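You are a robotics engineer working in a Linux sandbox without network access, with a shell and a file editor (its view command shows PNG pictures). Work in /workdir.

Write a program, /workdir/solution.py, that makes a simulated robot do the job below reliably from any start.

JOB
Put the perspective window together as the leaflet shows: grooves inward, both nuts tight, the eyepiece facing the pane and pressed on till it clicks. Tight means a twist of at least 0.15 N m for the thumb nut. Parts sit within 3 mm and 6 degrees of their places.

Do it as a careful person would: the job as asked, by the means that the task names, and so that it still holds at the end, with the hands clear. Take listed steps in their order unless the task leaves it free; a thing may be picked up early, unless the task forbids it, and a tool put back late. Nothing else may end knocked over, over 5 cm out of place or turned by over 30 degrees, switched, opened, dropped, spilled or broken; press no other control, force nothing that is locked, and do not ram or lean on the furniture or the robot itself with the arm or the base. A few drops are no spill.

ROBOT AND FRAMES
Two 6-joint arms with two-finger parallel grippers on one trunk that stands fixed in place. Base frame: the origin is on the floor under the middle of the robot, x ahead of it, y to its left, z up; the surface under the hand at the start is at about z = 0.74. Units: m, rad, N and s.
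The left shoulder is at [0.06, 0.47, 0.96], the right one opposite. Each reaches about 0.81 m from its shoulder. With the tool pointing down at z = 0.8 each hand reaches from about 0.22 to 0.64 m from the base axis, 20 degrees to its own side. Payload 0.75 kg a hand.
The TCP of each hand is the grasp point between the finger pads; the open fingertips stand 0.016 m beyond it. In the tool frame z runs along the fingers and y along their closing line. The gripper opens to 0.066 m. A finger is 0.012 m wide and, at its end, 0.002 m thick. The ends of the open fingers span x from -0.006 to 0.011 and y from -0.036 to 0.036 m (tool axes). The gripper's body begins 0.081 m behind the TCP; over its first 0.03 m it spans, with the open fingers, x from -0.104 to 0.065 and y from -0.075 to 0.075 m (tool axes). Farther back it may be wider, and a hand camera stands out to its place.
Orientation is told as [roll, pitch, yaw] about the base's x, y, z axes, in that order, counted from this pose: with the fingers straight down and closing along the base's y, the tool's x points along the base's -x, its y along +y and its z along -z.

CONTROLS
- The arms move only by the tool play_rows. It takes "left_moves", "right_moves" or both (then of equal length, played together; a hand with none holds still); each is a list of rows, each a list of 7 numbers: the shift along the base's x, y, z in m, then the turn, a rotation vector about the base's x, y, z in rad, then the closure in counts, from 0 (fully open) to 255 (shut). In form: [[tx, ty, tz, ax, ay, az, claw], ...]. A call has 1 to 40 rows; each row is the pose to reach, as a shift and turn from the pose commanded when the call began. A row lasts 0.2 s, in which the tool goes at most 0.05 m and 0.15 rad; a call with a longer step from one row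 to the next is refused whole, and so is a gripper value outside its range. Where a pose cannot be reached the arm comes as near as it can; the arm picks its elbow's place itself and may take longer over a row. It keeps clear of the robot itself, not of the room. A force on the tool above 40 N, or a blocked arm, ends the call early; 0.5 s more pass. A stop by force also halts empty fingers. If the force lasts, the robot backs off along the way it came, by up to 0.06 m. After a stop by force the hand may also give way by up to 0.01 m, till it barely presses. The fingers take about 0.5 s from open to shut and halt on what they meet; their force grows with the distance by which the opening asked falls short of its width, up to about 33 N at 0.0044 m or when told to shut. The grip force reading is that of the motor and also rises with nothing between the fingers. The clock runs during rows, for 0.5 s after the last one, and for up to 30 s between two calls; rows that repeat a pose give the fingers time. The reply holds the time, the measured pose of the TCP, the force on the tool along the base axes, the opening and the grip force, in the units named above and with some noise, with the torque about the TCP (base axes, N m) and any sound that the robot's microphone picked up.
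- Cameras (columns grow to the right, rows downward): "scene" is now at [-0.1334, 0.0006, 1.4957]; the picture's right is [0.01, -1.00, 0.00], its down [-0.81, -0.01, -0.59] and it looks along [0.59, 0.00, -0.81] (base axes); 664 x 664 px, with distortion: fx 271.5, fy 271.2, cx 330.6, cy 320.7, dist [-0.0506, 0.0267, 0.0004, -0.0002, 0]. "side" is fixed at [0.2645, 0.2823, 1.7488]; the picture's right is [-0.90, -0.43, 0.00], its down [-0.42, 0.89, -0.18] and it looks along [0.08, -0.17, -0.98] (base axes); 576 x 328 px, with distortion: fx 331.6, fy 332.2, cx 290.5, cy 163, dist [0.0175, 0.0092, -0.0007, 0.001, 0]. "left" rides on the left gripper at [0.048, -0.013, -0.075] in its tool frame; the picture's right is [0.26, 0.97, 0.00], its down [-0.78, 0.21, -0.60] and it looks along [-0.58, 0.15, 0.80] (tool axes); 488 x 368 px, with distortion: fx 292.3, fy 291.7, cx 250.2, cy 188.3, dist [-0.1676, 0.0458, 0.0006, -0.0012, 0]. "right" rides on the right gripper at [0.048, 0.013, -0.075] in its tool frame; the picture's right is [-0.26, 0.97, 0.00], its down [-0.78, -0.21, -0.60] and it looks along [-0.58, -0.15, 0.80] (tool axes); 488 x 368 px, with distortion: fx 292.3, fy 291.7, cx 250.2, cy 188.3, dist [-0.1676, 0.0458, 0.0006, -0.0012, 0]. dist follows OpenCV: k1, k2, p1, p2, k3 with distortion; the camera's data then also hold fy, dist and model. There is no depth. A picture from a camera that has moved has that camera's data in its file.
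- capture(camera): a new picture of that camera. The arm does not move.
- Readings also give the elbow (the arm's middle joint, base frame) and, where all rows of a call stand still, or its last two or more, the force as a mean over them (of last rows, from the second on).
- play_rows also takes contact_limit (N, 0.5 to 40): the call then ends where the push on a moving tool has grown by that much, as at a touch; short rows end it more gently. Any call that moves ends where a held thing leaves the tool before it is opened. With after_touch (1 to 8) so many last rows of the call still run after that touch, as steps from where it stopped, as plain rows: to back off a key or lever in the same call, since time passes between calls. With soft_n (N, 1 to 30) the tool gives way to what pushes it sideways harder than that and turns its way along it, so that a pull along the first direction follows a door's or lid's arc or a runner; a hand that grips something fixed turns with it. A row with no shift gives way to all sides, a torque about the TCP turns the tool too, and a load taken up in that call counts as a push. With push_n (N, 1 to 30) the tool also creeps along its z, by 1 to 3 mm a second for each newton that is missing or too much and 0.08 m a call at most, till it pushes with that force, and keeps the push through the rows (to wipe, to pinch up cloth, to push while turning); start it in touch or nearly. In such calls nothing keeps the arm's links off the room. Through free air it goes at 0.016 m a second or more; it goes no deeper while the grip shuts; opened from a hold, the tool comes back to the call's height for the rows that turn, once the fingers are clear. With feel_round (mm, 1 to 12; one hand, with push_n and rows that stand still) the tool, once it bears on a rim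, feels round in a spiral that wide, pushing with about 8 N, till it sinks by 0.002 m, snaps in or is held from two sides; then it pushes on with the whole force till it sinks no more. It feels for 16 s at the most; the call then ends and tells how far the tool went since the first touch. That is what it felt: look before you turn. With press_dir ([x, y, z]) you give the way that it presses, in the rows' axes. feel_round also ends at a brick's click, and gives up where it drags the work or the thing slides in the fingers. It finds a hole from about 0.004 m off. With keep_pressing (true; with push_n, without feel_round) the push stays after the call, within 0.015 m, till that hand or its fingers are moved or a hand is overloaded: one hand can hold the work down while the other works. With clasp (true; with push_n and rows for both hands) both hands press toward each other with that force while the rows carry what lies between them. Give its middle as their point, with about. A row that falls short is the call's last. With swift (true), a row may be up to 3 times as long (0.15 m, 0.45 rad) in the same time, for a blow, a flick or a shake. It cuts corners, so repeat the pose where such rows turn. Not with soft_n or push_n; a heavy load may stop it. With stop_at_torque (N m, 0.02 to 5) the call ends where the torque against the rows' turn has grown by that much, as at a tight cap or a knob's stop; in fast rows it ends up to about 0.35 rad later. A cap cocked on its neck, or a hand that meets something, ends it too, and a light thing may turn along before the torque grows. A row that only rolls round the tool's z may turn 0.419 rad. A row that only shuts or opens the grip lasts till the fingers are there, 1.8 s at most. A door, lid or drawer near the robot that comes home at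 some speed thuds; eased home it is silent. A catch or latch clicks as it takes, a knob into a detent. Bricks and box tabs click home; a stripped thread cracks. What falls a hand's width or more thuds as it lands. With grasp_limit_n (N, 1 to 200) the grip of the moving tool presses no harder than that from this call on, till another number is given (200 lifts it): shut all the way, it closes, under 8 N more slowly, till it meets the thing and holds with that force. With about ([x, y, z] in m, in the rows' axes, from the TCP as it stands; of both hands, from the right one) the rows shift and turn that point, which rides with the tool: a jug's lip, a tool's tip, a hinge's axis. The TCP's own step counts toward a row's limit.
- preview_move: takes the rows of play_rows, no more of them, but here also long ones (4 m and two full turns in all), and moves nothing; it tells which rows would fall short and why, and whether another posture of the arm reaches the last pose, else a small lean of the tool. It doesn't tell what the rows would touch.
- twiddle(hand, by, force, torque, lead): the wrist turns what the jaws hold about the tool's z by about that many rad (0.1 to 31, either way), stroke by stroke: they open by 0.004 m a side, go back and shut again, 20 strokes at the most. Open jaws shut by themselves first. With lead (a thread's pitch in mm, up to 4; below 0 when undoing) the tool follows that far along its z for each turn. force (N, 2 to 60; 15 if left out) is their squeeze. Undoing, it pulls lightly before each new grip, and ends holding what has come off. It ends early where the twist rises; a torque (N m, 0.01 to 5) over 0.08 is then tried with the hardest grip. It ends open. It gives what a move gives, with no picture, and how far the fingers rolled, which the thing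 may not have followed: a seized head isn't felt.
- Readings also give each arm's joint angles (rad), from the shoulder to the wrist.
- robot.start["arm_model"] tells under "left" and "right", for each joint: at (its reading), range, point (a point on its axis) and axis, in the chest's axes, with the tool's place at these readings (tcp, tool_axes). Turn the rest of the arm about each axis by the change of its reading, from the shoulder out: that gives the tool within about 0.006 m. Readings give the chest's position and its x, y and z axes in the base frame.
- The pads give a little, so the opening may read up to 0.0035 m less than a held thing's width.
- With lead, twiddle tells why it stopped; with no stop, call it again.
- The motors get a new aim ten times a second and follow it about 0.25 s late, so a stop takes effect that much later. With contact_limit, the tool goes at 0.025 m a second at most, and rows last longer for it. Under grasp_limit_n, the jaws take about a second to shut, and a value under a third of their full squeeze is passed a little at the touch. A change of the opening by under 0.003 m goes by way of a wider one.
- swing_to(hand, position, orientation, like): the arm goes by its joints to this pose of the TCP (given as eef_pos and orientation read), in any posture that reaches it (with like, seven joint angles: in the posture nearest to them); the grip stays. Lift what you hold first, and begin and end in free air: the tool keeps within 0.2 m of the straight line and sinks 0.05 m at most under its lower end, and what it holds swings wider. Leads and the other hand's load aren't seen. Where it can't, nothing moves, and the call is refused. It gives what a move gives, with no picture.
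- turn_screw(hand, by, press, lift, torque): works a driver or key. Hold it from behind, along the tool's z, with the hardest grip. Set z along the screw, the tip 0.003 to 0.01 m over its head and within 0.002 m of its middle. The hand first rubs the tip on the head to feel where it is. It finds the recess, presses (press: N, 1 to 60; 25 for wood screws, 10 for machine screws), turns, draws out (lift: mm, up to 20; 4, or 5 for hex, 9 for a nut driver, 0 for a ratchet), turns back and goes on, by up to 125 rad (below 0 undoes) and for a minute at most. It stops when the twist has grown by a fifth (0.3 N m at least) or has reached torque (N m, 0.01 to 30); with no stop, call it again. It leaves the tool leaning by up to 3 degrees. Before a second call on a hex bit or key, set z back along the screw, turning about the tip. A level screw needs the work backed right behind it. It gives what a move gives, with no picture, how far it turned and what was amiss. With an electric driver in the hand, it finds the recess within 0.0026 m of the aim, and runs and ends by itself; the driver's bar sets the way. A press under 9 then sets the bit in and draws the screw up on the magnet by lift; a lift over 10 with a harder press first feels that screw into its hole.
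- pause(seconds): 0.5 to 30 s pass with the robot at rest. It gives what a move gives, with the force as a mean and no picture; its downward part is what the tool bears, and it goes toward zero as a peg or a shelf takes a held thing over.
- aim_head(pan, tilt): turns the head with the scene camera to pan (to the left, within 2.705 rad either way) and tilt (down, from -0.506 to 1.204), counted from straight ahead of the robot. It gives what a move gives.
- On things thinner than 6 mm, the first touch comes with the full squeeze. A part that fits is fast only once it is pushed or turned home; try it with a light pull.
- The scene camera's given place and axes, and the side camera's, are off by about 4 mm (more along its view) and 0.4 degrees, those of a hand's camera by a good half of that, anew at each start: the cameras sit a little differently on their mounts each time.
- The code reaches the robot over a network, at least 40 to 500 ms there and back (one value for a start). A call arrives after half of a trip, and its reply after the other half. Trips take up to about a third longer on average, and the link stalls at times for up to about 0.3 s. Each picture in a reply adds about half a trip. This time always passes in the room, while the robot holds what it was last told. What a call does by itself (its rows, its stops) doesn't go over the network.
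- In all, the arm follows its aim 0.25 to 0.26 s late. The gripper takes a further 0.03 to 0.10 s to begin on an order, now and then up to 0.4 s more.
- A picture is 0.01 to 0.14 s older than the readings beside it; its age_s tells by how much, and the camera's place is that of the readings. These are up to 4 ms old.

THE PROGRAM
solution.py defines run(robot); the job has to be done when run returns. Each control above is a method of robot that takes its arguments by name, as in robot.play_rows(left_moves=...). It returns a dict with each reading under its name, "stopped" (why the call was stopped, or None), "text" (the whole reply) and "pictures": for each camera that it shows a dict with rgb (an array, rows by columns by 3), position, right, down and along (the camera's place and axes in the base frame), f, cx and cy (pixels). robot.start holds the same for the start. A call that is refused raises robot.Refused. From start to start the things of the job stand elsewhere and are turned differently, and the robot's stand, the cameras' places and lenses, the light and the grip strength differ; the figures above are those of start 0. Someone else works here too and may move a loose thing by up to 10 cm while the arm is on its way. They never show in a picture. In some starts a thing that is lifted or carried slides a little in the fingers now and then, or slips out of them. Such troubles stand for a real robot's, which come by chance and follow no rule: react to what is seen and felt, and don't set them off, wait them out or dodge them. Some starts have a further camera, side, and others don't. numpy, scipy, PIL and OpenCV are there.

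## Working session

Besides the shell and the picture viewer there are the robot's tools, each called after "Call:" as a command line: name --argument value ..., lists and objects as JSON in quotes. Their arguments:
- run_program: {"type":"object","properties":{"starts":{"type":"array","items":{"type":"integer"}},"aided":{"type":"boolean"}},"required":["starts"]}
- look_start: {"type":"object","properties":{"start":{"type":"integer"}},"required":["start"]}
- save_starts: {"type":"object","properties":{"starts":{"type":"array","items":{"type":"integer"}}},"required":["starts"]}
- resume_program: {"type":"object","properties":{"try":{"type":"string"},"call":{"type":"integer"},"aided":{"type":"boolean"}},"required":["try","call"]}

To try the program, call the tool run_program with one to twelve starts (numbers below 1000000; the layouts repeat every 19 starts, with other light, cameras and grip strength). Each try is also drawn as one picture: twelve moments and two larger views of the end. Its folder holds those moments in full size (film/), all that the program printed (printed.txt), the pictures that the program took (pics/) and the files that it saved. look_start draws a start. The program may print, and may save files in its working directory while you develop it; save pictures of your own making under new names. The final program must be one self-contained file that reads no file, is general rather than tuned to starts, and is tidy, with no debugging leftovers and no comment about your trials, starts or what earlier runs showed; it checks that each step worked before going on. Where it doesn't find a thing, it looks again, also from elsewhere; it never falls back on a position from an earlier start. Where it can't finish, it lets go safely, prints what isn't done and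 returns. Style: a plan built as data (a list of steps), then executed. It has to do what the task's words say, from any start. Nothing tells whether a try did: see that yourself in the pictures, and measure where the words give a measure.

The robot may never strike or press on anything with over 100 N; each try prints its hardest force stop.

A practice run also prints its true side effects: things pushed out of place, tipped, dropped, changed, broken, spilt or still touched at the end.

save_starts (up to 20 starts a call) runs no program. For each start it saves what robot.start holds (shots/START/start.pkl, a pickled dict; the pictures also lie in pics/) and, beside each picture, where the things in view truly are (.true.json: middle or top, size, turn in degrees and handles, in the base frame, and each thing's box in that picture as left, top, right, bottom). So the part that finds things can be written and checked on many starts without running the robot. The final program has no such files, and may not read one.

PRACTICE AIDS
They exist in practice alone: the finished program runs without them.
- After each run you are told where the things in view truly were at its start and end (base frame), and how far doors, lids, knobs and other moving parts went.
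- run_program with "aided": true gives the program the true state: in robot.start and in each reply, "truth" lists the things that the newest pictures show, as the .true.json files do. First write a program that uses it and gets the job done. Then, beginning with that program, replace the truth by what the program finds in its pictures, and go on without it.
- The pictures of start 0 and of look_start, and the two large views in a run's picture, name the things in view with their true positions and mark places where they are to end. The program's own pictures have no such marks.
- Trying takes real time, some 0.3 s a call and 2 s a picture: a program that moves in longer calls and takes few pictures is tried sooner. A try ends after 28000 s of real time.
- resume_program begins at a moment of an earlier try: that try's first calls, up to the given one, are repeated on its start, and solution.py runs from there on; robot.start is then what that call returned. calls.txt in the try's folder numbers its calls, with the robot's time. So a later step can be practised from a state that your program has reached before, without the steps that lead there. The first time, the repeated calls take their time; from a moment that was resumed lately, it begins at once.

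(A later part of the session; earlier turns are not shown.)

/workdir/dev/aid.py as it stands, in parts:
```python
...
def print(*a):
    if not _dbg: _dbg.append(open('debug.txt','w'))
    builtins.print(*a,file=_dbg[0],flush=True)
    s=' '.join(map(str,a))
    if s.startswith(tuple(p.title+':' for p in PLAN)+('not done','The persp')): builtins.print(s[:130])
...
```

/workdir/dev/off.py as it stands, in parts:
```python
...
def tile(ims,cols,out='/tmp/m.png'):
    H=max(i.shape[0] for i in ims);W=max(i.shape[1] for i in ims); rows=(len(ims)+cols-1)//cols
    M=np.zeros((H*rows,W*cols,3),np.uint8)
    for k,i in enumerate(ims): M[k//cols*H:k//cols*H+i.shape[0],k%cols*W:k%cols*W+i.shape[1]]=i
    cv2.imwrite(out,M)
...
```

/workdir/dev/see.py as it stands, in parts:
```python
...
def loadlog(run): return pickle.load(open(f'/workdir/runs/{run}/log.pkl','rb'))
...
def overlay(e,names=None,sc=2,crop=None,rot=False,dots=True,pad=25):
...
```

Call:
run_program --starts '[95,96,97,98,99,100,101,103,104,105,106,107]' --aided true

```text
start 95: the program ran to its end; ended at 1397 s after 624 calls; force stops 0; side effects: pw nut0 is still touched; picture: runs/033_start95/film.png
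truly, at the start (base frame, m): window base middle [0.512, 0.025, 0.751], turned 81.0 degrees; grooved upright middle [0.352, 0.388, 0.825], turned -166.0 degrees; grooved upright middle [0.365, 0.334, 0.825], turned -166.0 degrees; grid pane middle [0.422, -0.218, 0.805], turned -86.0 degrees; top rail middle [0.308, -0.163, 0.759], turned -106.0 degrees; sight post middle [0.377, 0.026, 0.769], turned 35.0 degrees; thumb nut middle [0.3, 0.059, 0.747], turned -164.0 degrees; thumb nut middle [0.539, 0.322, 0.747], turned -161.0 degrees; eyepiece middle [0.508, -0.125, 0.76], turned 60.0 degrees; rail rest middle [0.308, -0.163, 0.747], turned -106.0 degrees; pane holder middle [0.422, -0.218, 0.753], turned -86.0 degrees; upright holder middle [0.365, 0.334, 0.751], turned -76.0 degrees
truly, at the end (base frame, m): window base middle [0.415, 0.028, 0.751], turned 114.0 degrees; grooved upright middle [0.34, 0.078, 0.825], turned -66.0 degrees; grooved upright middle [0.465, -0.344, 0.869], turned -105.0 degrees; grid pane middle [0.472, -0.022, 0.764], turned 114.0 degrees; top rail middle [0.544, -0.384, 0.858], turned -22.0 degrees; sight post middle [0.548, 0.229, 0.769], turned 45.0 degrees; thumb nut middle [0.506, -0.371, 0.931], turned 76.0 degrees; thumb nut middle [0.539, 0.322, 0.747], turned -161.0 degrees; eyepiece middle [0.604, -0.345, 0.76], turned 45.0 degrees; pane holder middle [0.422, -0.218, 0.753], turned -86.0 degrees; upright holder middle [0.363, 0.336, 0.751], turned -75.0 degrees; rail rest middle [0.308, -0.163, 0.747], turned -106.0 degrees
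slide the pane down the grooves: the pane did not go home
slide the pane down the grooves: the pane did not go home
start the first nut: a move is out of reach
start the first nut: the rail is not where it was
lay the rail over the studs: cannot find the rail
lay the rail over the studs: cannot find the rail
lay the rail over the studs: cannot find the rail
not done 5 t 1393.2

start 96: the program ran to its end; ended at 1189 s after 440 calls; force stops 0; side effects: none; picture: runs/033_start96/film.png
truly, at the start (base frame, m): window base middle [0.484, -0.031, 0.751], turned 68.0 degrees; grooved upright middle [0.513, 0.292, 0.825], turned 174.0 degrees; grooved upright middle [0.507, 0.238, 0.825], turned 174.0 degrees; grid pane middle [0.429, -0.33, 0.805], turned -101.0 degrees; top rail middle [0.29, -0.38, 0.759], turned -74.0 degrees; sight post middle [0.543, 0.358, 0.769], turned 42.0 degrees; thumb nut middle [0.281, -0.034, 0.747], turned 148.0 degrees; thumb nut middle [0.33, 0.323, 0.747], turned 114.0 degrees; eyepiece middle [0.324, 0.14, 0.76], turned -144.0 degrees; pane holder middle [0.429, -0.33, 0.753], turned -101.0 degrees; rail rest middle [0.29, -0.38, 0.747], turned -74.0 degrees; upright holder middle [0.507, 0.238, 0.751], turned -96.0 degrees
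truly, at the end (base frame, m): window base middle [0.301, -0.021, 0.751], turned 90.0 degrees; grooved upright middle [0.254, -0.097, 0.825], turned 89.0 degrees; grooved upright middle [0.253, 0.055, 0.826], turned -91.0 degrees; grid pane middle [0.253, -0.022, 0.821], turned -90.0 degrees; top rail middle [0.253, -0.021, 0.887], turned -89.0 degrees; sight post middle [0.543, 0.358, 0.769], turned 42.0 degrees; thumb nut middle [0.254, -0.1, 0.899], turned -93.0 degrees; thumb nut middle [0.253, 0.058, 0.904], turned -73.0 degrees; eyepiece middle [0.369, 0.206, 0.76], turned 90.0 degrees; upright holder middle [0.506, 0.238, 0.751], turned -95.0 degrees; leaflet middle [0.755, 0.064, 0.873], turned -86.0 degrees
stand the first upright in the base: the base is not where it was
start the second nut: the nut 1 does not sit in its place
tighten the second nut: the nut 1 is not seen on its stud
tighten the second nut: the nut 1 is not seen on its stud
tighten the second nut: the nut 1 is not seen on its stud
not done 9 t 1186.1

start 97: the program ran to its end; ended at 205 s after 81 calls; force stops 0; side effects: none; picture: runs/033_start97/film.png
truly, at the start (base frame, m): window base middle [0.525, -0.036, 0.751], turned -21.0 degrees; grooved upright middle [0.59, 0.43, 0.825], turned 160.0 degrees; grooved upright middle [0.571, 0.378, 0.825], turned 160.0 degrees; grid pane middle [0.529, -0.282, 0.805], turned -107.0 degrees; top rail middle [0.406, -0.32, 0.759], turned -88.0 degrees; sight post middle [0.519, 0.215, 0.769], turned -138.0 degrees; thumb nut middle [0.434, 0.442, 0.747], turned 61.0 degrees; thumb nut middle [0.607, 0.117, 0.747], turned -176.0 degrees; eyepiece middle [0.348, -0.145, 0.76], turned -109.0 degrees; rail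 rest middle [0.406, -0.32, 0.747], turned -88.0 degrees; pane holder middle [0.529, -0.282, 0.753], turned -107.0 degrees
truly, at the end (base frame, m): window base middle [0.602, -0.06, 0.751], turned -27.0 degrees; grooved upright middle [0.59, 0.43, 0.825], turned 160.0 degrees; grooved upright middle [0.571, 0.378, 0.825], turned 160.0 degrees; grid pane middle [0.529, -0.282, 0.805], turned -107.0 degrees; top rail middle [0.406, -0.32, 0.759], turned -88.0 degrees; sight post middle [0.519, 0.215, 0.769], turned -138.0 degrees; thumb nut middle [0.434, 0.442, 0.747], turned 61.0 degrees; thumb nut middle [0.607, 0.117, 0.747], turned -176.0 degrees; eyepiece middle [0.348, -0.145, 0.76], turned -109.0 degrees; pane holder middle [0.529, -0.282, 0.753], turned -107.0 degrees; rail rest middle [0.406, -0.32, 0.747], turned -88.0 degrees; leaflet middle [0.892, 0.024, 0.873], turned -75.0 degrees; upright holder middle [0.571, 0.378, 0.751], turned -110.0 degrees
set the base within reach: the base is not where it was
set the base within reach: the base is not where it was
set the base within reach: the base is not recognised
not done 1 t 203.1

start 98: the program ran to its end; ended at 1734 s after 695 calls; force stops 2, the hardest at 40 N; side effects: none; picture: runs/033_start98/film.png
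truly, at the start (base frame, m): window base middle [0.444, 0.099, 0.751], turned -83.0 degrees; grooved upright middle [0.505, 0.446, 0.825], turned 176.0 degrees; grooved upright middle [0.501, 0.391, 0.825], turned 176.0 degrees; grid pane middle [0.614, -0.251, 0.805], turned -94.0 degrees; top rail middle [0.487, -0.264, 0.759], turned -119.0 degrees; sight post middle [0.655, 0.352, 0.769], turned 84.0 degrees; thumb nut middle [0.529, 0.506, 0.747], turned 53.0 degrees; thumb nut middle [0.591, 0.153, 0.747], turned -68.0 degrees; eyepiece middle [0.436, -0.131, 0.76], turned -25.0 degrees; upright holder middle [0.501, 0.391, 0.751], turned -94.0 degrees; rail rest middle [0.487, -0.264, 0.747], turned -119.0 degrees; pane holder middle [0.614, -0.251, 0.753], turned -94.0 degrees
truly, at the end (base frame, m): window base middle [0.334, 0.069, 0.749], turned 3.0 degrees; grooved upright middle [0.254, 0.113, 0.822], turned 2.0 degrees; grooved upright middle [0.406, 0.121, 0.825], turned -180.0 degrees; grid pane middle [0.329, 0.117, 0.819], turned -177.0 degrees; top rail middle [0.328, 0.117, 0.885], turned -177.0 degrees; sight post middle [0.337, 0.017, 0.775], turned 3.0 degrees; thumb nut middle [0.249, 0.113, 0.895], turned 74.0 degrees; thumb nut middle [0.407, 0.121, 0.899], turned 45.0 degrees; eyepiece middle [0.336, 0.017, 0.814], turned 4.0 degrees; upright holder middle [0.501, 0.391, 0.751], turned -93.0 degrees; rail rest middle [0.487, -0.264, 0.747], turned -119.0 degrees
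stand the first upright in the base: the upright 2 and the base are not seen well enough
stand the first upright in the base: the base is not recognised
tighten the first nut: the fingers did not close on the nut 2
The perspective window is done 12 t 1733.1

start 99: the program ran to its end; ended at 1523 s after 608 calls; force stops 0; side effects: none; picture: runs/033_start99/film.png
truly, at the start (base frame, m): window base middle [0.521, -0.043, 0.751], turned 123.0 degrees; grooved upright middle [0.482, 0.25, 0.825], turned -179.0 degrees; grooved upright middle [0.483, 0.195, 0.825], turned -179.0 degrees; grid pane middle [0.553, -0.363, 0.805], turned -110.0 degrees; top rail middle [0.42, -0.324, 0.759], turned -89.0 degrees; sight post middle [0.362, 0.016, 0.769], turned 120.0 degrees; thumb nut middle [0.403, 0.32, 0.747], turned 72.0 degrees; thumb nut middle [0.345, 0.069, 0.747], turned 84.0 degrees; eyepiece middle [0.314, -0.136, 0.76], turned -67.0 degrees; upright holder middle [0.483, 0.195, 0.751], turned -89.0 degrees; rail rest middle [0.42, -0.324, 0.747], turned -89.0 degrees; pane holder middle [0.553, -0.363, 0.753], turned -110.0 degrees
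truly, at the end (base frame, m): window base middle [0.427, -0.04, 0.751], turned 81.0 degrees; grooved upright middle [0.391, 0.042, 0.825], turned -101.0 degrees; grooved upright middle [0.367, -0.108, 0.825], turned 79.0 degrees; grid pane middle [0.379, -0.032, 0.821], turned -99.0 degrees; top rail middle [0.379, -0.033, 0.887], turned -99.0 degrees; sight post middle [0.478, -0.048, 0.777], turned 80.0 degrees; thumb nut middle [0.392, 0.045, 0.899], turned 141.0 degrees; thumb nut middle [0.367, -0.111, 0.899], turned -98.0 degrees; eyepiece middle [0.478, -0.048, 0.816], turned 82.0 degrees; rail rest middle [0.42, -0.324, 0.747], turned -89.0 degrees; pane holder middle [0.552, -0.363, 0.753], turned -110.0 degrees; upright holder middle [0.483, 0.196, 0.751], turned -89.0 degrees
The perspective window is done 12 t 1522.7

start 100: the program ran to its end; ended at 1464 s after 630 calls; force stops 0; side effects: none; picture: runs/033_start100/film.png
truly, at the start (base frame, m): window base middle [0.459, 0.129, 0.751], turned -16.0 degrees; grooved upright middle [0.317, 0.446, 0.825], turned -177.0 degrees; grooved upright middle [0.32, 0.392, 0.825], turned -177.0 degrees; grid pane middle [0.538, -0.213, 0.805], turned -121.0 degrees; top rail middle [0.33, -0.199, 0.759], turned -111.0 degrees; sight post middle [0.505, 0.444, 0.769], turned -124.0 degrees; thumb nut middle [0.498, 0.54, 0.747], turned -36.0 degrees; thumb nut middle [0.29, 0.142, 0.747], turned 176.0 degrees; eyepiece middle [0.422, -0.111, 0.76], turned 82.0 degrees; upright holder middle [0.32, 0.392, 0.751], turned -87.0 degrees; rail rest middle [0.33, -0.199, 0.747], turned -111.0 degrees; pane holder middle [0.538, -0.213, 0.753], turned -121.0 degrees; leaflet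 middle [0.775, 0.139, 0.873], turned -92.0 degrees
truly, at the end (base frame, m): window base middle [0.359, 0.06, 0.751], turned 46.0 degrees; grooved upright middle [0.377, 0.148, 0.825], turned -136.0 degrees; grooved upright middle [0.272, 0.038, 0.825], turned 46.0 degrees; grid pane middle [0.324, 0.093, 0.821], turned -134.0 degrees; top rail middle [0.325, 0.093, 0.887], turned 46.0 degrees; sight post middle [0.397, 0.024, 0.777], turned -134.0 degrees; thumb nut middle [0.379, 0.15, 0.899], turned 20.0 degrees; thumb nut middle [0.27, 0.036, 0.899], turned -98.0 degrees; eyepiece middle [0.397, 0.024, 0.816], turned 46.0 degrees; upright holder middle [0.32, 0.392, 0.751], turned -86.0 degrees; rail rest middle [0.33, -0.199, 0.747], turned -111.0 degrees
set the base within reach: the nut 1 is not where it was
tighten the first nut: the fingers did not close on the nut 1
The perspective window is done 12 t 1464.1

start 101: the program ran to its end; ended at 979 s after 389 calls; force stops 0; side effects: none; picture: runs/033_start101/film.png
truly, at the start (base frame, m): window base middle [0.4, -0.013, 0.751], turned 96.0 degrees; grooved upright middle [0.426, 0.348, 0.825], turned -173.0 degrees; grooved upright middle [0.432, 0.293, 0.825], turned -173.0 degrees; grid pane middle [0.447, -0.311, 0.805], turned -101.0 degrees; top rail middle [0.304, -0.343, 0.759], turned -113.0 degrees; sight post middle [0.627, 0.153, 0.769], turned -174.0 degrees; thumb nut middle [0.495, 0.161, 0.747], turned 35.0 degrees; thumb nut middle [0.27, 0.072, 0.747], turned 73.0 degrees; eyepiece middle [0.549, -0.05, 0.76], turned 53.0 degrees; upright holder middle [0.432, 0.293, 0.751], turned -83.0 degrees; pane holder middle [0.447, -0.311, 0.753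], turned -101.0 degrees; rail rest middle [0.304, -0.343, 0.747], turned -113.0 degrees
truly, at the end (base frame, m): window base middle [0.395, -0.003, 0.751], turned 89.0 degrees; grooved upright middle [0.348, 0.074, 0.825], turned -91.0 degrees; grooved upright middle [0.345, -0.078, 0.825], turned 87.0 degrees; grid pane middle [0.347, -0.003, 0.821], turned -91.0 degrees; top rail middle [0.346, -0.002, 0.887], turned -91.0 degrees; sight post middle [0.627, 0.153, 0.769], turned -174.0 degrees; thumb nut middle [0.495, 0.161, 0.747], turned 35.0 degrees; thumb nut middle [0.345, -0.081, 0.899], turned 85.0 degrees; eyepiece middle [0.549, -0.05, 0.76], turned 53.0 degrees; pane holder middle [0.446, -0.311, 0.753], turned -102.0 degrees; rail rest middle [0.304, -0.343, 0.747], turned -113.0 degrees; upright holder middle [0.432, 0.293, 0.751], turned -83.0 degrees; leaflet middle [0.732, -0.103, 0.873], turned -99.0 degrees
start the first nut: the nut 1 is not where it was
tighten the first nut: the fingers did not close on the nut 1
tighten the first nut: the nut 1 is not seen on its stud
tighten the first nut: the nut 1 is not seen on its stud
not done 7 t 976.6

start 103: the program ran to its end; ended at 744 s after 279 calls; force stops 0; side effects: pw side0 is still touched; picture: runs/033_start103/film.png
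truly, at the start (base frame, m): window base middle [0.488, 0.001, 0.751], turned -170.0 degrees; grooved upright middle [0.516, 0.338, 0.825], turned -146.0 degrees; grooved upright middle [0.547, 0.292, 0.825], turned -146.0 degrees; grid pane middle [0.447, -0.337, 0.805], turned -55.0 degrees; top rail middle [0.281, -0.2, 0.759], turned -91.0 degrees; sight post middle [0.3, 0.097, 0.769], turned -70.0 degrees; thumb nut middle [0.339, 0.5, 0.747], turned 14.0 degrees; thumb nut middle [0.432, 0.134, 0.747], turned 133.0 degrees; eyepiece middle [0.499, -0.175, 0.76], turned -48.0 degrees; rail rest middle [0.281, -0.2, 0.747], turned -91.0 degrees; upright holder middle [0.547, 0.292, 0.751], turned -56.0 degrees; pane holder middle [0.447, -0.337, 0.753], turned -55.0 degrees
truly, at the end (base frame, m): window base middle [0.349, 0.029, 0.751], turned 103.0 degrees; grooved upright middle [0.319, -0.056, 0.831], turned 103.0 degrees; grooved upright middle [0.546, 0.292, 0.825], turned -146.0 degrees; grid pane middle [0.447, -0.337, 0.805], turned -55.0 degrees; top rail middle [0.281, -0.2, 0.759], turned -91.0 degrees; sight post middle [0.277, 0.248, 0.769], turned -46.0 degrees; thumb nut middle [0.339, 0.5, 0.747], turned 14.0 degrees; thumb nut middle [0.402, 0.274, 0.747], turned 174.0 degrees; eyepiece middle [0.499, -0.175, 0.76], turned -48.0 degrees; rail rest middle [0.281, -0.2, 0.747], turned -91.0 degrees; pane holder middle [0.447, -0.337, 0.753], turned -55.0 degrees; upright holder middle [0.546, 0.292, 0.751], turned -56.0 degrees
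stand the first upright in the base: the upright 2 and the base are not seen well enough
stand the first upright in the base: the upright 2 and the base are not seen well enough
stand the first upright in the base: the upright 2 did not go home
not done 2 t 743.4

start 104: the program ran to its end; ended at 1543 s after 651 calls; force stops 0; side effects: none; picture: runs/033_start104/film.png
truly, at the start (base frame, m): window base middle [0.489, -0.027, 0.751], turned -79.0 degrees; grooved upright middle [0.534, 0.387, 0.825], turned 172.0 degrees; grooved upright middle [0.526, 0.332, 0.825], turned 172.0 degrees; grid pane middle [0.465, -0.303, 0.805], turned -85.0 degrees; top rail middle [0.344, -0.288, 0.759], turned -70.0 degrees; sight post middle [0.348, 0.462, 0.769], turned -31.0 degrees; thumb nut middle [0.43, 0.366, 0.747], turned -68.0 degrees; thumb nut middle [0.333, 0.131, 0.747], turned 13.0 degrees; eyepiece middle [0.585, -0.229, 0.76], turned 115.0 degrees; rail rest middle [0.344, -0.288, 0.747], turned -70.0 degrees; upright holder middle [0.526, 0.332, 0.751], turned -98.0 degrees; pane holder middle [0.465, -0.303, 0.753], turned -85.0 degrees
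truly, at the end (base frame, m): window base middle [0.327, 0.023, 0.751], turned -97.0 degrees; grooved upright middle [0.366, -0.058, 0.825], turned 85.0 degrees; grooved upright middle [0.384, 0.093, 0.825], turned -99.0 degrees; grid pane middle [0.375, 0.018, 0.821], turned 84.0 degrees; top rail middle [0.375, 0.017, 0.887], turned -96.0 degrees; sight post middle [0.276, 0.029, 0.777], turned 173.0 degrees; thumb nut middle [0.366, -0.061, 0.899], turned -128.0 degrees; thumb nut middle [0.384, 0.096, 0.899], turned 96.0 degrees; eyepiece middle [0.276, 0.029, 0.816], turned -96.0 degrees; rail rest middle [0.344, -0.288, 0.747], turned -70.0 degrees; pane holder middle [0.464, -0.303, 0.753], turned -85.0 degrees; upright holder middle [0.526, 0.333, 0.751], turned -98.0 degrees
stand the first upright in the base: the upright 1 and the base are not seen well enough
The perspective window is done 12 t 1543.2

start 105: the program ran to its end; ended at 223 s after 93 calls; force stops 0; side effects: none; picture: runs/033_start105/film.png
truly, at the start (base frame, m): window base middle [0.499, -0.076, 0.751], turned -89.0 degrees; grooved upright middle [0.463, 0.264, 0.825], turned 153.0 degrees; grooved upright middle [0.438, 0.215, 0.825], turned 153.0 degrees; grid pane middle [0.576, -0.312, 0.805], turned -66.0 degrees; top rail middle [0.365, -0.338, 0.759], turned -52.0 degrees; sight post middle [0.323, -0.102, 0.769], turned 48.0 degrees; thumb nut middle [0.334, 0.36, 0.747], turned 107.0 degrees; thumb nut middle [0.446, 0.34, 0.747], turned 35.0 degrees; eyepiece middle [0.545, 0.08, 0.76], turned 47.0 degrees; upright holder middle [0.438, 0.215, 0.751], turned -117.0 degrees; rail rest middle [0.365, -0.338, 0.747], turned -52.0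 degrees; pane holder middle [0.576, -0.312, 0.753], turned -66.0 degrees
truly, at the end (base frame, m): window base middle [0.583, -0.084, 0.751], turned -88.0 degrees; grooved upright middle [0.463, 0.264, 0.825], turned 153.0 degrees; grooved upright middle [0.438, 0.215, 0.825], turned 153.0 degrees; grid pane middle [0.576, -0.312, 0.805], turned -66.0 degrees; top rail middle [0.365, -0.338, 0.759], turned -52.0 degrees; sight post middle [0.42, -0.25, 0.769], turned 48.0 degrees; thumb nut middle [0.334, 0.36, 0.747], turned 107.0 degrees; thumb nut middle [0.446, 0.34, 0.747], turned 35.0 degrees; eyepiece middle [0.545, 0.08, 0.76], turned 47.0 degrees; upright holder middle [0.438, 0.215, 0.751], turned -117.0 degrees; leaflet middle [0.782, 0.032, 0.873], turned -92.0 degrees; rail rest middle [0.365, -0.338, 0.747], turned -52.0 degrees; pane holder middle [0.576, -0.312, 0.753], turned -66.0 degrees
find the parts: the base is not where it was
set the base within reach: there is no way to move the eyepiece
set the base within reach: there is no way to move the eyepiece
set the base within reach: there is no way to move the eyepiece
not done 1 t 220.6

start 106: the program ran to its end; ended at 975 s after 415 calls; force stops 0; side effects: none; picture: runs/033_start106/film.png
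truly, at the start (base frame, m): window base middle [0.446, -0.015, 0.751], turned -179.0 degrees; grooved upright middle [0.358, 0.271, 0.825], turned -167.0 degrees; grooved upright middle [0.37, 0.218, 0.825], turned -167.0 degrees; grid pane middle [0.431, -0.389, 0.805], turned -110.0 degrees; top rail middle [0.318, -0.346, 0.759], turned -97.0 degrees; sight post middle [0.627, 0.277, 0.769], turned -163.0 degrees; thumb nut middle [0.47, 0.321, 0.747], turned 121.0 degrees; thumb nut middle [0.51, 0.142, 0.747], turned -28.0 degrees; eyepiece middle [0.508, -0.146, 0.76], turned 90.0 degrees; upright holder middle [0.37, 0.218, 0.751], turned -77.0 degrees; rail rest middle [0.318, -0.346, 0.747], turned -97.0 degrees; pane holder middle [0.431, -0.389, 0.753], turned -110.0 degrees; leaflet middle [0.724, -0.099, 0.873], turned -102.0 degrees
truly, at the end (base frame, m): window base middle [0.359, -0.044, 0.751], turned -179.0 degrees; grooved upright middle [0.283, -0.093, 0.825], turned 0.0 degrees; grooved upright middle [0.435, -0.091, 0.825], turned -179.0 degrees; grid pane middle [0.36, -0.093, 0.821], turned 1.0 degrees; top rail middle [0.359, -0.091, 0.887], turned -179.0 degrees; sight post middle [0.627, 0.277, 0.769], turned -163.0 degrees; thumb nut middle [0.47, 0.321, 0.747], turned 121.0 degrees; thumb nut middle [0.525, 0.153, 0.747], turned -35.0 degrees; eyepiece middle [0.502, -0.197, 0.76], turned 45.0 degrees; upright holder middle [0.37, 0.218, 0.751], turned -77.0 degrees; leaflet middle [0.724, -0.099, 0.873], turned -102.0 degrees; rail rest middle [0.318, -0.346, 0.747], turned -97.0 degrees; pane holder middle [0.428, -0.389, 0.753], turned -110.0 degrees
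start the first nut: the nut 1 cannot be taken to its place
start the first nut: the nut 1 cannot be taken to its place
start the first nut: the nut 1 cannot be taken to its place
not done 6 t 974.8

start 107: the program ran to its end; ended at 703 s after 305 calls; force stops 0; side effects: none; picture: runs/033_start107/film.png
truly, at the start (base frame, m): window base middle [0.526, -0.01, 0.751], turned -179.0 degrees; grooved upright middle [0.309, 0.298, 0.825], turned -143.0 degrees; grooved upright middle [0.342, 0.254, 0.825], turned -143.0 degrees; grid pane middle [0.465, -0.352, 0.805], turned -63.0 degrees; top rail middle [0.334, -0.323, 0.759], turned -90.0 degrees; sight post middle [0.459, -0.132, 0.769], turned -90.0 degrees; thumb nut middle [0.351, 0.014, 0.747], turned 52.0 degrees; thumb nut middle [0.469, 0.332, 0.747], turned -21.0 degrees; eyepiece middle [0.281, -0.242, 0.76], turned -165.0 degrees; rail rest middle [0.334, -0.323, 0.747], turned -90.0 degrees; pane holder middle [0.465, -0.352, 0.753], turned -63.0 degrees; upright holder middle [0.342, 0.254, 0.751], turned -53.0 degrees; leaflet middle [0.761, -0.098, 0.873], turned -85.0 degrees
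truly, at the end (base frame, m): window base middle [0.331, -0.042, 0.751], turned 80.0 degrees; grooved upright middle [0.297, 0.042, 0.825], turned -99.0 degrees; grooved upright middle [0.27, -0.108, 0.825], turned 80.0 degrees; grid pane middle [0.465, -0.352, 0.805], turned -63.0 degrees; top rail middle [0.334, -0.323, 0.759], turned -90.0 degrees; sight post middle [0.604, -0.475, 0.769], turned -91.0 degrees; thumb nut middle [0.554, -0.25, 0.747], turned -4.0 degrees; thumb nut middle [0.469, 0.332, 0.747], turned -21.0 degrees; eyepiece middle [0.281, -0.242, 0.76], turned -165.0 degrees; pane holder middle [0.465, -0.352, 0.753], turned -63.0 degrees; rail rest middle [0.334, -0.323, 0.747], turned -90.0 degrees; upright holder middle [0.341, 0.254, 0.751], turned -53.0 degrees; leaflet middle [0.761, -0.098, 0.873], turned -85.0 degrees
slide the pane down the grooves: the pane is not recognised from close by
slide the pane down the grooves: cannot find the pane
slide the pane down the grooves: cannot find the pane
not done 4 t 701.2
```

```bash
cd /workdir; for s in 95 96 97 98 99 100 101 103 104 105 106 107; do echo "--- $s: $(grep '^\*\*' runs/033_start$s/debug.txt | tail -1 | sed 's/.*real/real/')"; done; python dev/slides.py $(for s in 95 96 98 99 100 101 103 104 106 107; do echo 033_start$s; done) | cut -c1-330
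```

```text
--- 95: real 2222 cpu 377
--- 96: real 1559 cpu 196
--- 97: real 315 cpu 52
--- 98: real 2302 cpu 251
--- 99: real 2158 cpu 240
--- 100: real 2012 cpu 227
--- 101: real 1322 cpu 166
--- 103: real 968 cpu 133
--- 104: real 2081 cpu 252
--- 105: real 392 cpu 78
--- 106: real 1330 cpu 195
--- 107: real 923 cpu 141
033_start95 nut 1 0; post -2; eyepiece -1; upright 1 -2; upright 2 0; pane 3[0, 3, 3, 3, 3, 3, 3, 3, 3, 4, 3, 3, 3, 4, 4, 4, 4, 1, 3, 3, 5, 4, 3, 3, 4, 4, 3, 3, 3, 3, 3, 3, 2, 4, 4, 4, 3, 3, 3, 3, 3, 3, 3, 3, 3, 3, 3, 3, 3]; rail 1; nut 1 -5[0, 0, 0, 1, 1, 0, 0, 0, 0, 0, 0, -1, -1, -2, -2, -1, -2, -1, -2, -2, -2, -2, -2, -2, -2,
033_start96 nut 2 0; eyepiece 1; upright 2 3[0, 0, 1, 1, 0, 7, 7, 6, 6, 1, 1, 2, 2, 3, 3]; upright 1 -2; pane -1; rail 4[0, 2, 3, 3, 2, 3, 3, 3, 3, 3, 4]; nut 2 0; nut 1 -1
033_start98 upright 2 -2[0, -2, -2, -1, -1, -1, -1, -2, -3, -3, -2, -3, -4, -4, -5, -4, -4, -3, -3, -3, -2, -2]; upright 1 1; pane 7[0, -1, 1, 7, 7, 7, 8, 7, 7, 8, 8, 8, 8, 8, 8, 7, 7]; rail 1; nut 2 1; nut 1 0; nut 1 1; post 0; eyepiece -1
033_start99 nut 2 0; post 1; eyepiece 2; upright 1 1; upright 2 0; pane -1; rail 0; nut 2 -2; nut 2 -1; nut 1 -1; post 0; eyepiece 0
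033_start100 nut 1 0; upright 1 0; upright 2 0; pane 1; rail 1; nut 1 0; nut 2 1; post -1; eyepiece 0
033_start101 upright 1 2; upright 2 0; pane 1; rail 1; nut 1 -2; nut 1 0
033_start103 post -1; nut 2 -1; post 0; upright 2 -2[0, -1, -1, -2, -2, -2, -2, -2, -2, -5, -5, -5, -5, -3, -3, -3, -3, -3, -4, -4, -3, -4, -4, -4, -3, -4, 0, -2, -2, -2, -1, -2, -2, -2]
033_start104 nut 2 1; upright 1 1[0, 0, 0, 0, 0, 0, 0, 4, 4, 3, 0, 1, 1, 1, 1, 1, 1]; upright 2 -4[0, -4, -3, -3, -3, -4, -4, -4, -4, -4, -4]; pane -4[0, -4, -4, -4, -4, -5, -5, -4, -4, -4, -4, -5, -5, -4, -4, -4, -4, -4, -4]; rail 0; nut 2 0; nut 1 10[0, 10]; nut 1 0; post -2; eyepiece -1
033_start106 eyepiece 0; upright 1 -1; upright 2 1; pane 0; rail 1; nut 1 0; nut 1 1; nut 1 0; nut 1 0; nut 1 0; nut 1 1; nut 1 0; nut 1 0; nut 1 0
033_start107 nut 1 0; post 0; upright 1 -2; upright 2 1
```

```bash
cd /workdir && grep -n -A45 "carry pane" runs/033_start95/debug.txt | cut -c1-170 | head -100
```

```text
51:carry pane right 0.61 [ 0.4 -0.  -0.9]
52-pane:0.66/1 base:0.83/0 [  2.1  -1.1 125.9] [ -3.5 -58.8   0.9] [0.5 0.4 0.3 2.8 2.7 2.6]
53-pane:0.64/0 base:0.84/0 [  0.6   2.6 118.9] [  7.3 -48.1   4.6] [0.4 0.4 0.3 2.7 2.8 2.5]
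54-pane:0.66/0 base:0.84/0 [  3.4   0.8 118.5] [  2.5 -58.1  -3.4] [0.4 0.3 0.3 2.6 2.8 2.5]
55-     at [  0.5   0.3 115.4] [  3.5 -52.8  -0.3] 
56-pane:0.64/0 base:0.82/0 [ -1.2   0.7 117.1] [ -0.6 -59.1   4.4] [0.4 0.3 0.3 2.6 2.8 2.5]
57-pane:0.66/0 base:0.81/0 [ -2.5  -0.3 114.7] [ -0.5 -58.8   1.5] [0.4 0.3 0.3 2.6 2.8 2.5]
58-     at [ -4.2  -0.3 102.3] [  2.5 -53.9  -0.2] 
59-pane:0.65/0 base:0.82/0 [ -4.5   0.3 102. ] [  1.9 -53.6  -1.9] [0.5 0.4 0.3 2.6 2.9 2.7]
60-   ends [ -4.7   0.  110.1  -4.5   0.3 101.6]
61-     at [ -4.9  -0.8 102.8] [ 8.9  9.4 -3.6] 
62-pane:0.66/0 base:0.82/0 [ -4.8  -0.2 102.7] [ 9.3  8.8 -3.2] [0.4 0.4 0.4 2.6 3.  2.8]
63-   ends [ -4.8  -0.7 101.3  -4.8  -0.2 102.7]
64-     at [-1.5  0.5  1.2] [ 2.  -3.1 -0.3] 
65-     at [-1.8  0.2  0.1] [-0.5 -5.4  4.4] 
66-     at [-2.5 -0.   3.3] [ 1.1 -0.1  1.4] 
67-slide the pane down the grooves: the pane did not go home
68-** slide the pane down the grooves False base [433.  63.] 96 est [ -2.   -1.3 -11.7] second upright [-0.5 -0.3  0. ] 0 real 869 cpu 113
69-== checkpoint 4 call 253 t 584.4
70-pane:0.68/0 base:0.90/1 [  3.6  -0.4 126. ] [ -3.6 -63.3   4.5] [0.4 0.4 0.3 2.7 2.7 2.5]
71-pane:0.67/0 base:0.88/1 [  3.1   0.3 121.9] [ -0.5 -60.    3.1] [0.4 0.3 0.3 2.6 2.7 2.5]
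72-     at [  2.6  -0.3 116.7] [  1.3 -58.7  -1.2] 
73-     at [ -2.2  -1.4 110.2] [  4.  -50.1   3.1] 
74-pane:0.65/0 base:0.84/0 [ -1.5   0.5 114.4] [ -0.6 -59.7   1.9] [0.4 0.3 0.3 2.6 2.8 2.5]
75-     at [ -1.9  -1.6 105.9] [ -4.3 -61.3   2.6] 
76-pane:0.67/0 base:0.84/1 [ -2.2  -0.9 106. ] [ -4.2 -60.2   2.4] [0.5 0.4 0.3 2.6 2.9 2.8]
77-   ends [ -2.4  -0.6 115.1  -2.1  -1.  105.6]
78-     at [ -1.8   0.5 106.4] [ 6.8  5.  -4. ] 
79-pane:0.66/0 base:0.83/0 [ -1.5   1.  106.4] [ 7.   4.8 -2.8] [0.4 0.4 0.3 2.6 3.  2.8]
80-   ends [ -1.5   0.6 105.6  -1.5   1.  106.4]
81-     at [-0.4  0.5  1.9] [-2.1 -2.8 -1.6] 
82-     at [-0.1  0.  -0.7] [-4.7 -8.1 -1.1] 
83-     at [-0.1  0.6  3.4] [ 4.1 -2.8 -0.4] 
84-slide the pane down the grooves: the pane did not go home
85-** slide the pane down the grooves False base [433.  63.] 97 est [ -3.2  -0.2 -20.3] second upright [-0.4 -0.   0. ] -1 real 996 cpu 129
86-== checkpoint 4 call 296 t 668.3
87-pane:0.66/0 base:0.85/1 [  2.5  -0.3 124.5] [ -2.3 -56.6   1.8] [0.4 0.4 0.3 2.7 2.7 2.5]
88-pane:0.67/0 base:0.87/1 [  1.5   1.2 120.3] [  5.1 -55.2  -2. ] [0.4 0.3 0.3 2.6 2.6 2.4]
89-pane:0.66/0 base:0.85/0 [  2.6   1.7 121.6] [  2.1 -57.2   5.1] [0.4 0.3 0.3 2.6 2.6 2.4]
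90-     at [  0.7   1.7 114.5] [  6.5 -52.    0.3] 
91-pane:0.66/0 base:0.85/0 [ -2.   -0.5 114.2] [ -2.2 -64.    3. ] [0.4 0.3 0.3 2.6 2.7 2.4]
92-     at [ -3.1   1.3 102.2] [  5.3 -51.8   0.2] 
93-pane:0.65/0 base:0.80/0 [ -3.4   1.9 101.7] [  5.9 -50.9   1.3] [0.4 0.3 0.3 2.6 2.9 2.7]
94-   ends [ -3.6   2.  109.4  -3.4   1.9 101.4]
95-     at [ -0.3   0.1 104.4] [ 7.   2.  -0.3] 
96-pane:0.65/0 base:0.79/0 [  0.4   0.7 104.6] [ 6.3  0.  -0.9] [0.4 0.3 0.3 2.6 3.  2.7]
```

```bash
cd /workdir && grep -A75 "checkpoint 6" runs/033_start95/debug.txt | cut -c1-170 | head -75; grep -n "^stand\|felt" runs/033_start95/debug.txt | cut -c1-150
```

```text
== checkpoint 6 call 378 t 846.1
carry nut 1 right 0.17 [ 0.  0. -1.]
nut 1:0.82/0 base:0.70/0 [0.4 1.1 9. ] [-8.   8.5  1.4] [ 0.3  0.3  0.4  9.3  6.4 67.2]
nut 1:0.89/1 base:0.69/0 [ 1.   1.1 12.4] [-12.    5.6   4.1] [ 0.3  0.3  0.4  9.   6.2 67.3]
nut 1:0.67/0 base:0.69/0 [ 2.3 -0.  20.3] [-42.9   3.7   2.1] [ 0.3  0.3  0.3  7.9  6.  67.3]
     at [ 0.9 -1.8 20. ] [-18.  -10.8   3. ] 
     at [ 0.9 -1.7 19.8] [-23.  -13.4   0.7] 
     at [ 0.7 -1.2 19.3] [-20.5 -12.1   0.8] 
     at [ 0.9 -0.8 19.5] [-3.  -2.8 -2.2] 
nut 1:0.63/1 base:0.69/0 [ 1.2  1.2 20.3] [-49.3   7.   -0.3] [ 0.3  0.3  0.3  7.4  5.6 67.4]
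nut 1:0.59/0 base:0.70/0 [ 0.8 -0.3 20.2] [-40.8   6.2  -0.2] [ 0.3  0.3  0.3  7.   5.4 67.4]
nut 1:0.57/1 base:0.69/0 [ 0.5 -0.9 20.4] [-42.   11.6  -0.8] [ 0.3  0.3  0.2  6.9  5.4 67.5]
     at [-1.9 -2.7 20. ] [-16.8  -7.   -0.2] 
     at [-1.3 -2.  19.9] [-22.1  -7.3  -7. ] 
     at [-0.4 -1.3 19.6] [-20.5  -5.9   0.4] 
start the first nut: a move is out of reach
** start the first nut False base [433.  62.] 97 est [ -2.5  -0.9 -18.9] rail [2.4 4.1 5. ] 2 real 1508 cpu 200
== checkpoint 6 call 447 t 996.3
   MOVED base [-32.3  20.8  -0.1   0.2   0.3 309.5] 0.19 0.78
start the first nut: the rail is not where it was
** start the first nut False base [415.  28.] 114 est [-2.1 -0.6 -4.8] pane [-68.9 -79.7   0. ] 0 real 1554 cpu 209
== checkpoint 5 call 457 t 1018.9
lay the rail over the studs: cannot find the rail
** lay the rail over the studs False base [415.  28.] 114 est [-2.5  0.  -6.1] pane [-68.9 -79.7   0. ] 0 real 1797 cpu 266
== checkpoint 5 call 513 t 1144.5
   MOVED pane holder [ 11.2 -26.1  -3.5 -44.8  -7.    7.1] 0.31 0.8
   MOVED rail rest [-6.3 19.   1.1  3.2 -0.9  8.9] 0.26 0.89
   MOVED rail rest [  5.6 -10.1  -0.   -0.1  -0.1 -16.3] 0.07 0.78
lay the rail over the studs: cannot find the rail
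** lay the rail over the studs False base [415.  28.] 114 est [-2.3 -1.3 -3.4] pane [-68.9 -79.7   0. ] 0 real 2011 cpu 321
== checkpoint 5 call 569 t 1272.2
   MOVED pane holder [ 2.8 -0.1 -0.2 -0.1 -0.1  4.4] 0.46 0.82
lay the rail over the studs: cannot find the rail
** lay the rail over the studs False base [415.  28.] 114 est [-3.4  1.5 -6.5] pane [-68.9 -79.7   0. ] 0 real 2222 cpu 377
not done 5 t 1393.2
4:stand inf 3.8630464980705828 [360.  75.] 90.0
9:   felt [518.1  22. ] 81 [ 26.2 164.7 165.4] [758.  756.5]
11:stand 2.030192733851587 2.030192733851587 [435.5  54.8] 100.45219621110364
```

```bash
cd /workdir && grep -A22 "checkpoint 8" runs/033_start96/debug.txt | cut -c1-170 | head -30; python dev/see.py 033_start96 | tail -22 | cut -c1-190; echo; grep -B12 -A8 "did not close" runs/033_start101/debug.txt | cut -c1-190; grep -B5 "did not close" runs/033_start{98,100}/debug.txt -h | cut -c1-190
```

```text
== checkpoint 8 call 343 t 905.3
carry nut 1 left 0.2 [ 0. -0. -1.]
nut 1:0.72/2 base:0.89/0 [ 1.2  0.7 13.3] [ 2.8 -2.2  0.7] [ 0.4  0.3  0.4  6.9  7.9 70.8]
nut 1:0.70/1 base:0.90/0 [-0.1  0.5 13.3] [ 0.4 -0.8 -0.1] [ 0.4  0.3  0.4  6.7  7.9 70.8]
     at [-0.2 -0.9  8.4] [-2.8  2.3 -1.2] 
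     at [ 0.4 -0.6  7.3] [-1.8  0.8  6.2] 
   sits nut 1:0.80/8 base:0.90/0 [ 0.4 -0.2 13.4  1.4  6.5 -0. ]
start the second nut: the nut 1 does not sit in its place
** start the second nut False base [301. -21.] 90 est [-4.   0.1 -9.5] second nut [0. 0. 5.] -163 real 1354 cpu 144
== checkpoint 8 call 375 t 984.5
** start the second nut True base [301. -21.] 90 est [-4.4 -0.8 -8.9] second nut [0. 0. 5.] -163 real 1403 cpu 157
== checkpoint 9 call 391 t 1030.0
tighten the second nut: the nut 1 is not seen on its stud
** tighten the second nut False base [301. -21.] 90 est [ -4.1  -0.7 -10.9] second nut [0. 0. 5.] -163 real 1419 cpu 160
== checkpoint 9 call 396 t 1047.5
tighten the second nut: the nut 1 is not seen on its stud
** tighten the second nut False base [301. -21.] 90 est [-4.  -0.5 -8.5] second nut [0. 0. 5.] -163 real 1485 cpu 178
== checkpoint 9 call 418 t 1116.3
tighten the second nut: the nut 1 is not seen on its stud
** tighten the second nut False base [301. -21.] 90 est [-4.1 -0.4 -9.7] second nut [0. 0. 5.] -163 real 1559 cpu 196
not done 9 t 1186.1
98 1011.4 left base:0.84/1 rail rest:0.78/1 upright 2:0.59/0 rail:0.78/1 nut 2:0.71/0 pane:0.58/1 upright 1:0.74/2
99 1017.6 right pane holder:0.93/1 rail rest:0.89/4
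100 1024.9 right base:0.75/1 eyepiece:0.66/0 upright 2:0.62/2 upright 1:0.65/3 nut 1:0.39/2 rail:0.46/8 nut 2:0.72/1
101 1030.0 right base:0.76/0 eyepiece:0.62/0 upright 2:0.59/0 upright 1:0.74/2 nut 1:0.40/2 rail:0.51/0 nut 2:0.74/0
102 1039.2 right base:0.95/1 upright 1:0.78/2 nut 1:0.38/14 rail:0.51/2
103 1047.5 left base:0.87/3 rail rest:0.80/0 upright 1:0.71/1 rail:0.70/1 pane:0.57/1 upright 2:0.55/2 nut 1:0.29/4
104 1066.9 scene base:0.84/0 rail rest:0.71/0 upright holder:0.90/0 pane holder:0.85/0 eyepiece:0.71/0 upright 1:0.61/0 upright 2:0.68/0 rail:0.43/0 pane:0.31/0 nut 1:0.44/1 nut 2:0.69/0
105 1075.1 left base:0.80/0 rail rest:0.75/0 upright 2:0.57/1 rail:0.82/1 pane:0.55/0 nut 2:0.78/0
106 1080.0 left base:0.84/1 rail rest:0.78/0 upright 2:0.58/1 rail:0.77/1 nut 2:0.72/1 pane:0.57/1 upright 1:0.78/1
107 1086.4 right pane holder:0.92/0 rail rest:0.84/5
108 1094.0 right base:0.75/1 upright holder:0.89/3 eyepiece:0.59/3 upright 1:0.52/1 upright 2:0.58/1 rail:0.54/2 nut 1:0.39/2 nut 2:0.74/1
109 1099.4 right base:0.71/1 upright holder:0.92/0 eyepiece:0.61/0 upright 1:0.66/1 upright 2:0.56/0 rail:0.63/1 nut 1:0.41/1 nut 2:0.80/1
110 1108.0 right base:0.96/1 upright 1:0.82/1 nut 1:0.30/13 rail:0.40/3
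111 1116.3 left base:0.85/2 rail rest:0.78/0 upright 1:0.65/0 pane:0.56/2 rail:0.66/1 upright 2:0.54/0 nut 1:0.29/4
112 1136.4 scene base:0.85/0 rail rest:0.70/0 upright holder:0.90/0 pane holder:0.85/0 eyepiece:0.72/0 upright 1:0.61/0 upright 2:0.68/1 rail:0.43/0 pane:0.31/0 nut 1:0.43/1 nut 2:0.71/0
113 1145.2 left base:0.79/0 rail rest:0.73/0 upright 2:0.56/0 rail:0.79/1 pane:0.52/0 nut 2:0.78/1
114 1150.3 left base:0.83/1 rail rest:0.79/0 upright 2:0.61/1 rail:0.81/1 nut 2:0.74/0 pane:0.57/1 upright 1:0.75/0
115 1156.8 right pane holder:0.93/0 rail rest:0.83/4
116 1164.3 right base:0.71/1 upright holder:0.89/2 eyepiece:0.65/3 upright 1:0.67/1 upright 2:0.60/1 rail:0.63/1 nut 1:0.41/1 nut 2:0.80/1
117 1168.5 right base:0.73/0 upright holder:0.90/0 eyepiece:0.62/0 upright 1:0.67/1 upright 2:0.54/1 rail:0.61/0 nut 1:0.40/1 nut 2:0.81/0
118 1177.6 right base:0.95/1 upright 1:0.79/1 nut 1:0.38/10 rail:0.38/5
119 1186.1 left base:0.86/2 rail rest:0.78/0 upright 1:0.68/1 rail:0.69/1 pane:0.56/1 upright 2:0.56/1 nut 1:0.29/5

     at [ 1.  -0.9  6.5] [-5.3 -0.6  0.7] 
   sits nut 1:0.82/0 base:0.94/0 [ 0.  -0.1  5.5 10.3  0.6  0. ]
** start the first nut True base [396.  -6.] 91 est [ 1.9 -2.6 13. ] first nut [-0.2 -0.6  5. ] 95 real 989 cpu 132
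== checkpoint 7 call 290 t 719.8
     stroke 0 False [-0.4 -0.8 -0.5] 2.702517299994329 [0.12, -0.19, 0.14] [0.4, 0.2, 10.6] 
     stroke 1 False [-0.1 -1.1 -1.1] 2.707663895481197 [0.17, -0.01, 0.13] [-1.8, -2.4, 9.8] 
     stroke 2 False [-0.3 -1.  -1.2] 2.7024461106114956 [-0.07, 0.07, 0.13] [3.8, 4.9, 12.4] 
     stroke 3 False [-0.7 -1.7 -2.2] 2.702988696666987 [0.11, -0.23, 0.18] [-2.9, -4.4, 8.5] 
     stroke 4 False [-0.5 -1.4 -1.9] 2.7033775021533564 [-0.07, 0.1, 0.15] [3.9, 4.0, 11.6] 
     stroke 5 False [-0.2 -1.  -3.2] 2.703332875107261 [-0.12, -0.06, 0.18] [4.7, 6.6, 10.5] 
   [841.1] play_rows {'stop_at_torque': 0.15} stopped: stopped in row 5 (right hand): the torque grew by the amount asked; the commanded pose is now the measured one | 
     stroke 6 False [ 6.6 -9.1 -0.1] -1.4930671351435167 [0.01, -0.11, -0.08] [-2.0, -3.1, -0.6] 
tighten the first nut: the fingers did not close on the nut 1
** tighten the first nut False base [395.  -3.] 89 est [-0.9 -3.6 48.2] first nut [-6.9  4.5 -1. ] -4 real 1178 cpu 133
== checkpoint 7 call 343 t 852.6
tighten the first nut: the nut 1 is not seen on its stud
** tighten the first nut False base [395.  -3.] 89 est [ 1.4 -1.8  2.5] first nut [0.1 0.6 0. ] -4 real 1255 cpu 149
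== checkpoint 7 call 366 t 914.7
tighten the first nut: the nut 1 is not seen on its stud
** tighten the first nut False base [395.  -3.] 89 est [ 1.4 -1.8  1. ] first nut [0.1 0.6 0. ] -4 real 1322 cpu 166
not done 7 t 976.6
     at [-0.2 -0.5  5.9] [-0.9 -3.   0. ] 
   sits nut 2:0.89/1 base:0.75/0 [ 0.1  0.3  5.  -2.2  4.6  0. ]
** start the first nut True base [367.  51.] 30 est [-6.2  3.9  8.6] first nut [-3.1  1.7  5. ] 161 real 1299 cpu 168
== checkpoint 7 call 387 t 976.2
     stroke 0 False [-5.2  0.9 -8.7] 2.764588408015508 [0.09, -0.03, 0.16] [-3.8, 1.3, 8.6] 
tighten the first nut: the fingers did not close on the nut 2
--
     stroke 2 False [-0.2  0.9 -2.5] 2.7100870745467787 [0.06, 0.01, 0.16] [1.9, 1.9, 12.4] 
     stroke 3 False [-0.4 -0.2 -1.5] 2.708417877489591 [-0.1, 0.1, 0.13] [2.7, 6.1, 12.8] 
     stroke 4 False [ 0.2  0.9 -3.2] 2.714401756195671 [-0.11, 0.07, 0.12] [2.2, 2.8, 12.4] 
   [936.8] play_rows {'stop_at_torque': 0.15} stopped: stopped in row 12 (right hand): the torque grew by the amount asked; the commanded pose is now the measured one | stops so far: 2
     stroke 5 False [-4.9 -1.3 -7.4] 1.0427985341177204 [-0.21, 0.06, -0.14] [-0.3, -0.2, 1.3] 
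tighten the first nut: the fingers did not close on the nut 1
```

```bash
cd /workdir && grep "^stand inf\|^stand [0-9]\|felt\|^\*\*" runs/033_start98/debug.txt | cut -c1-150; python - <<'E'
from dev.see import *
import glob
L=loadlog('033_start98')
f=sorted(glob.glob('runs/033_start98/film/*'))[-1]
im=cv2.imread(f); print(im.shape); h,w=im.shape[:2]
a=cv2.resize(im[int(h*.3):int(h*.7),int(w*.25):int(w*.75)],None,fx=3,fy=3,interpolation=cv2.INTER_CUBIC)
L=loadlog('033_start96'); i=[k for k,e in enumerate(L) if 983<e['t']<985][0]; print(i)
tile([a,overlay(L[i],names=['nut 1'],sc=5,crop='nut 1',rot=True,pad=40)],2)
E
```

```text
** find the parts True base [444.  99.] -83 est [ 0.5 -5.6 11.8] real 89 cpu 19
stand inf 4.5157304732861485 [400.  50.] 90.0
   felt [441.  101.3] -81 [ 15.5 -16.6 884.9] [752.5 755.1]
   felt [438.7  76.2] -32 [-13.8  -0.1  31.4] [752.9 755.8]
   felt [437.8  77.3] -31 [-12.5  -0.4  13.3] [752.7 756.3]
stand inf 4.68855982498205 [400.  50.] 90.0
   felt [409.5  95.7] -30 [ 25.7 -15.3 623.7] [750.8 749.2]
   felt [441.   74.8] 3 [-17.3  -4.4  46.3] [751.1 749.3]
   felt [433.8  67.7] 9 [ -9.3   3.4 -60.9] [751.6 749.4]
stand inf 3.9420989886572375 [400.  50.] 90.0
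   felt [386.5  62.2] 1 [ 34.2  -3.1 576.1] [754.6 750.8]
stand inf 3.848353495230718 [400.  50.] 90.0
   felt [399.8  60.9] 10 [  2.   -8.3 448.7] [753.9 753.1]
stand inf 3.8535552829363366 [400.  50.] 90.0
   felt [398.8  62.3] 11 [  2.   -7.7 440.2] [754.2 753.5]
   felt [410.6  60.5] 30 [-10.   -0.6 110.3] [753.6 749.2]
   felt [408.5  59. ] 32 [-7.4  0.1 63.9] [753.6 749.3]
stand 2.118099262731687 2.118099262731687 [406.7  57.5] 33.6816683022894
** set the base within reach True base [366.  51.] 30 est [ 38.5 -14.7  64.3] real 503 cpu 70
** stand the first upright in the base False base [366.  51.] 30 est [ 38.5 -14.7  64.3] real 604 cpu 87
** stand the first upright in the base False base [366.  51.] 30 est [-5.5  3.5  8.7] real 655 cpu 95
** stand the first upright in the base True base [368.  51.] 30 est [-7.9  3.5  4.8] first upright [-2.2  0.6  0. ] 0 real 774 cpu 107
** stand the second upright in the base True base [367.  51.] 30 est [-7.2  3.6  9.8] second upright [ 1.4 -1.3  4. ] 0 real 873 cpu 118
** slide the pane down the grooves True base [367.  51.] 30 est [-5.2  4.1  7.3] pane [-2.   0.5  1. ] -179 real 1071 cpu 134
** lay the rail over the studs True base [367.  51.] 30 est [-5.1  4.  12.4] rail [-2.4  1.9  0. ] 180 real 1190 cpu 155
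** start the first nut True base [367.  51.] 30 est [-6.2  3.9  8.6] first nut [-3.1  1.7  5. ] 161 real 1299 cpu 168
** tighten the first nut False base [356.  48.] 19 est [  4.5   1.8 200. ] first nut [-3.7  3.7  4. ] -143 real 1345 cpu 170
** tighten the first nut True base [357.  49.] 20 est [-6.3  3.1  8.5] first nut [-3.2  1.1  0. ] 71 real 1620 cpu 191
** start the second nut True base [357.  49.] 20 est [-6.4  3.   6.2] second nut [-3.3  2.1  9. ] 139 real 1797 cpu 210
** tighten the second nut True base [334.  70.] 3 est [-7.1  0.2  2.2] second nut [-3.4 -0.9  4. ] 42 real 1984 cpu 213
** stand the post in the base True base [334.  69.] 3 est [-6.5  1.6  5.9] post [-0.7 -0.   3. ] 1 real 2095 cpu 229
** press the eyepiece on True base [334.  69.] 3 est [-6.8  1.2  3.6] eyepiece [-0.7 -0.   3. ] 1 real 2295 cpu 251
** take the hands away True base [334.  69.] 3 est [-6.8  1.2  3.6] eyepiece [-0.7 -0.   3. ] 1 real 2302 cpu 251
(400, 640, 3)
95
```

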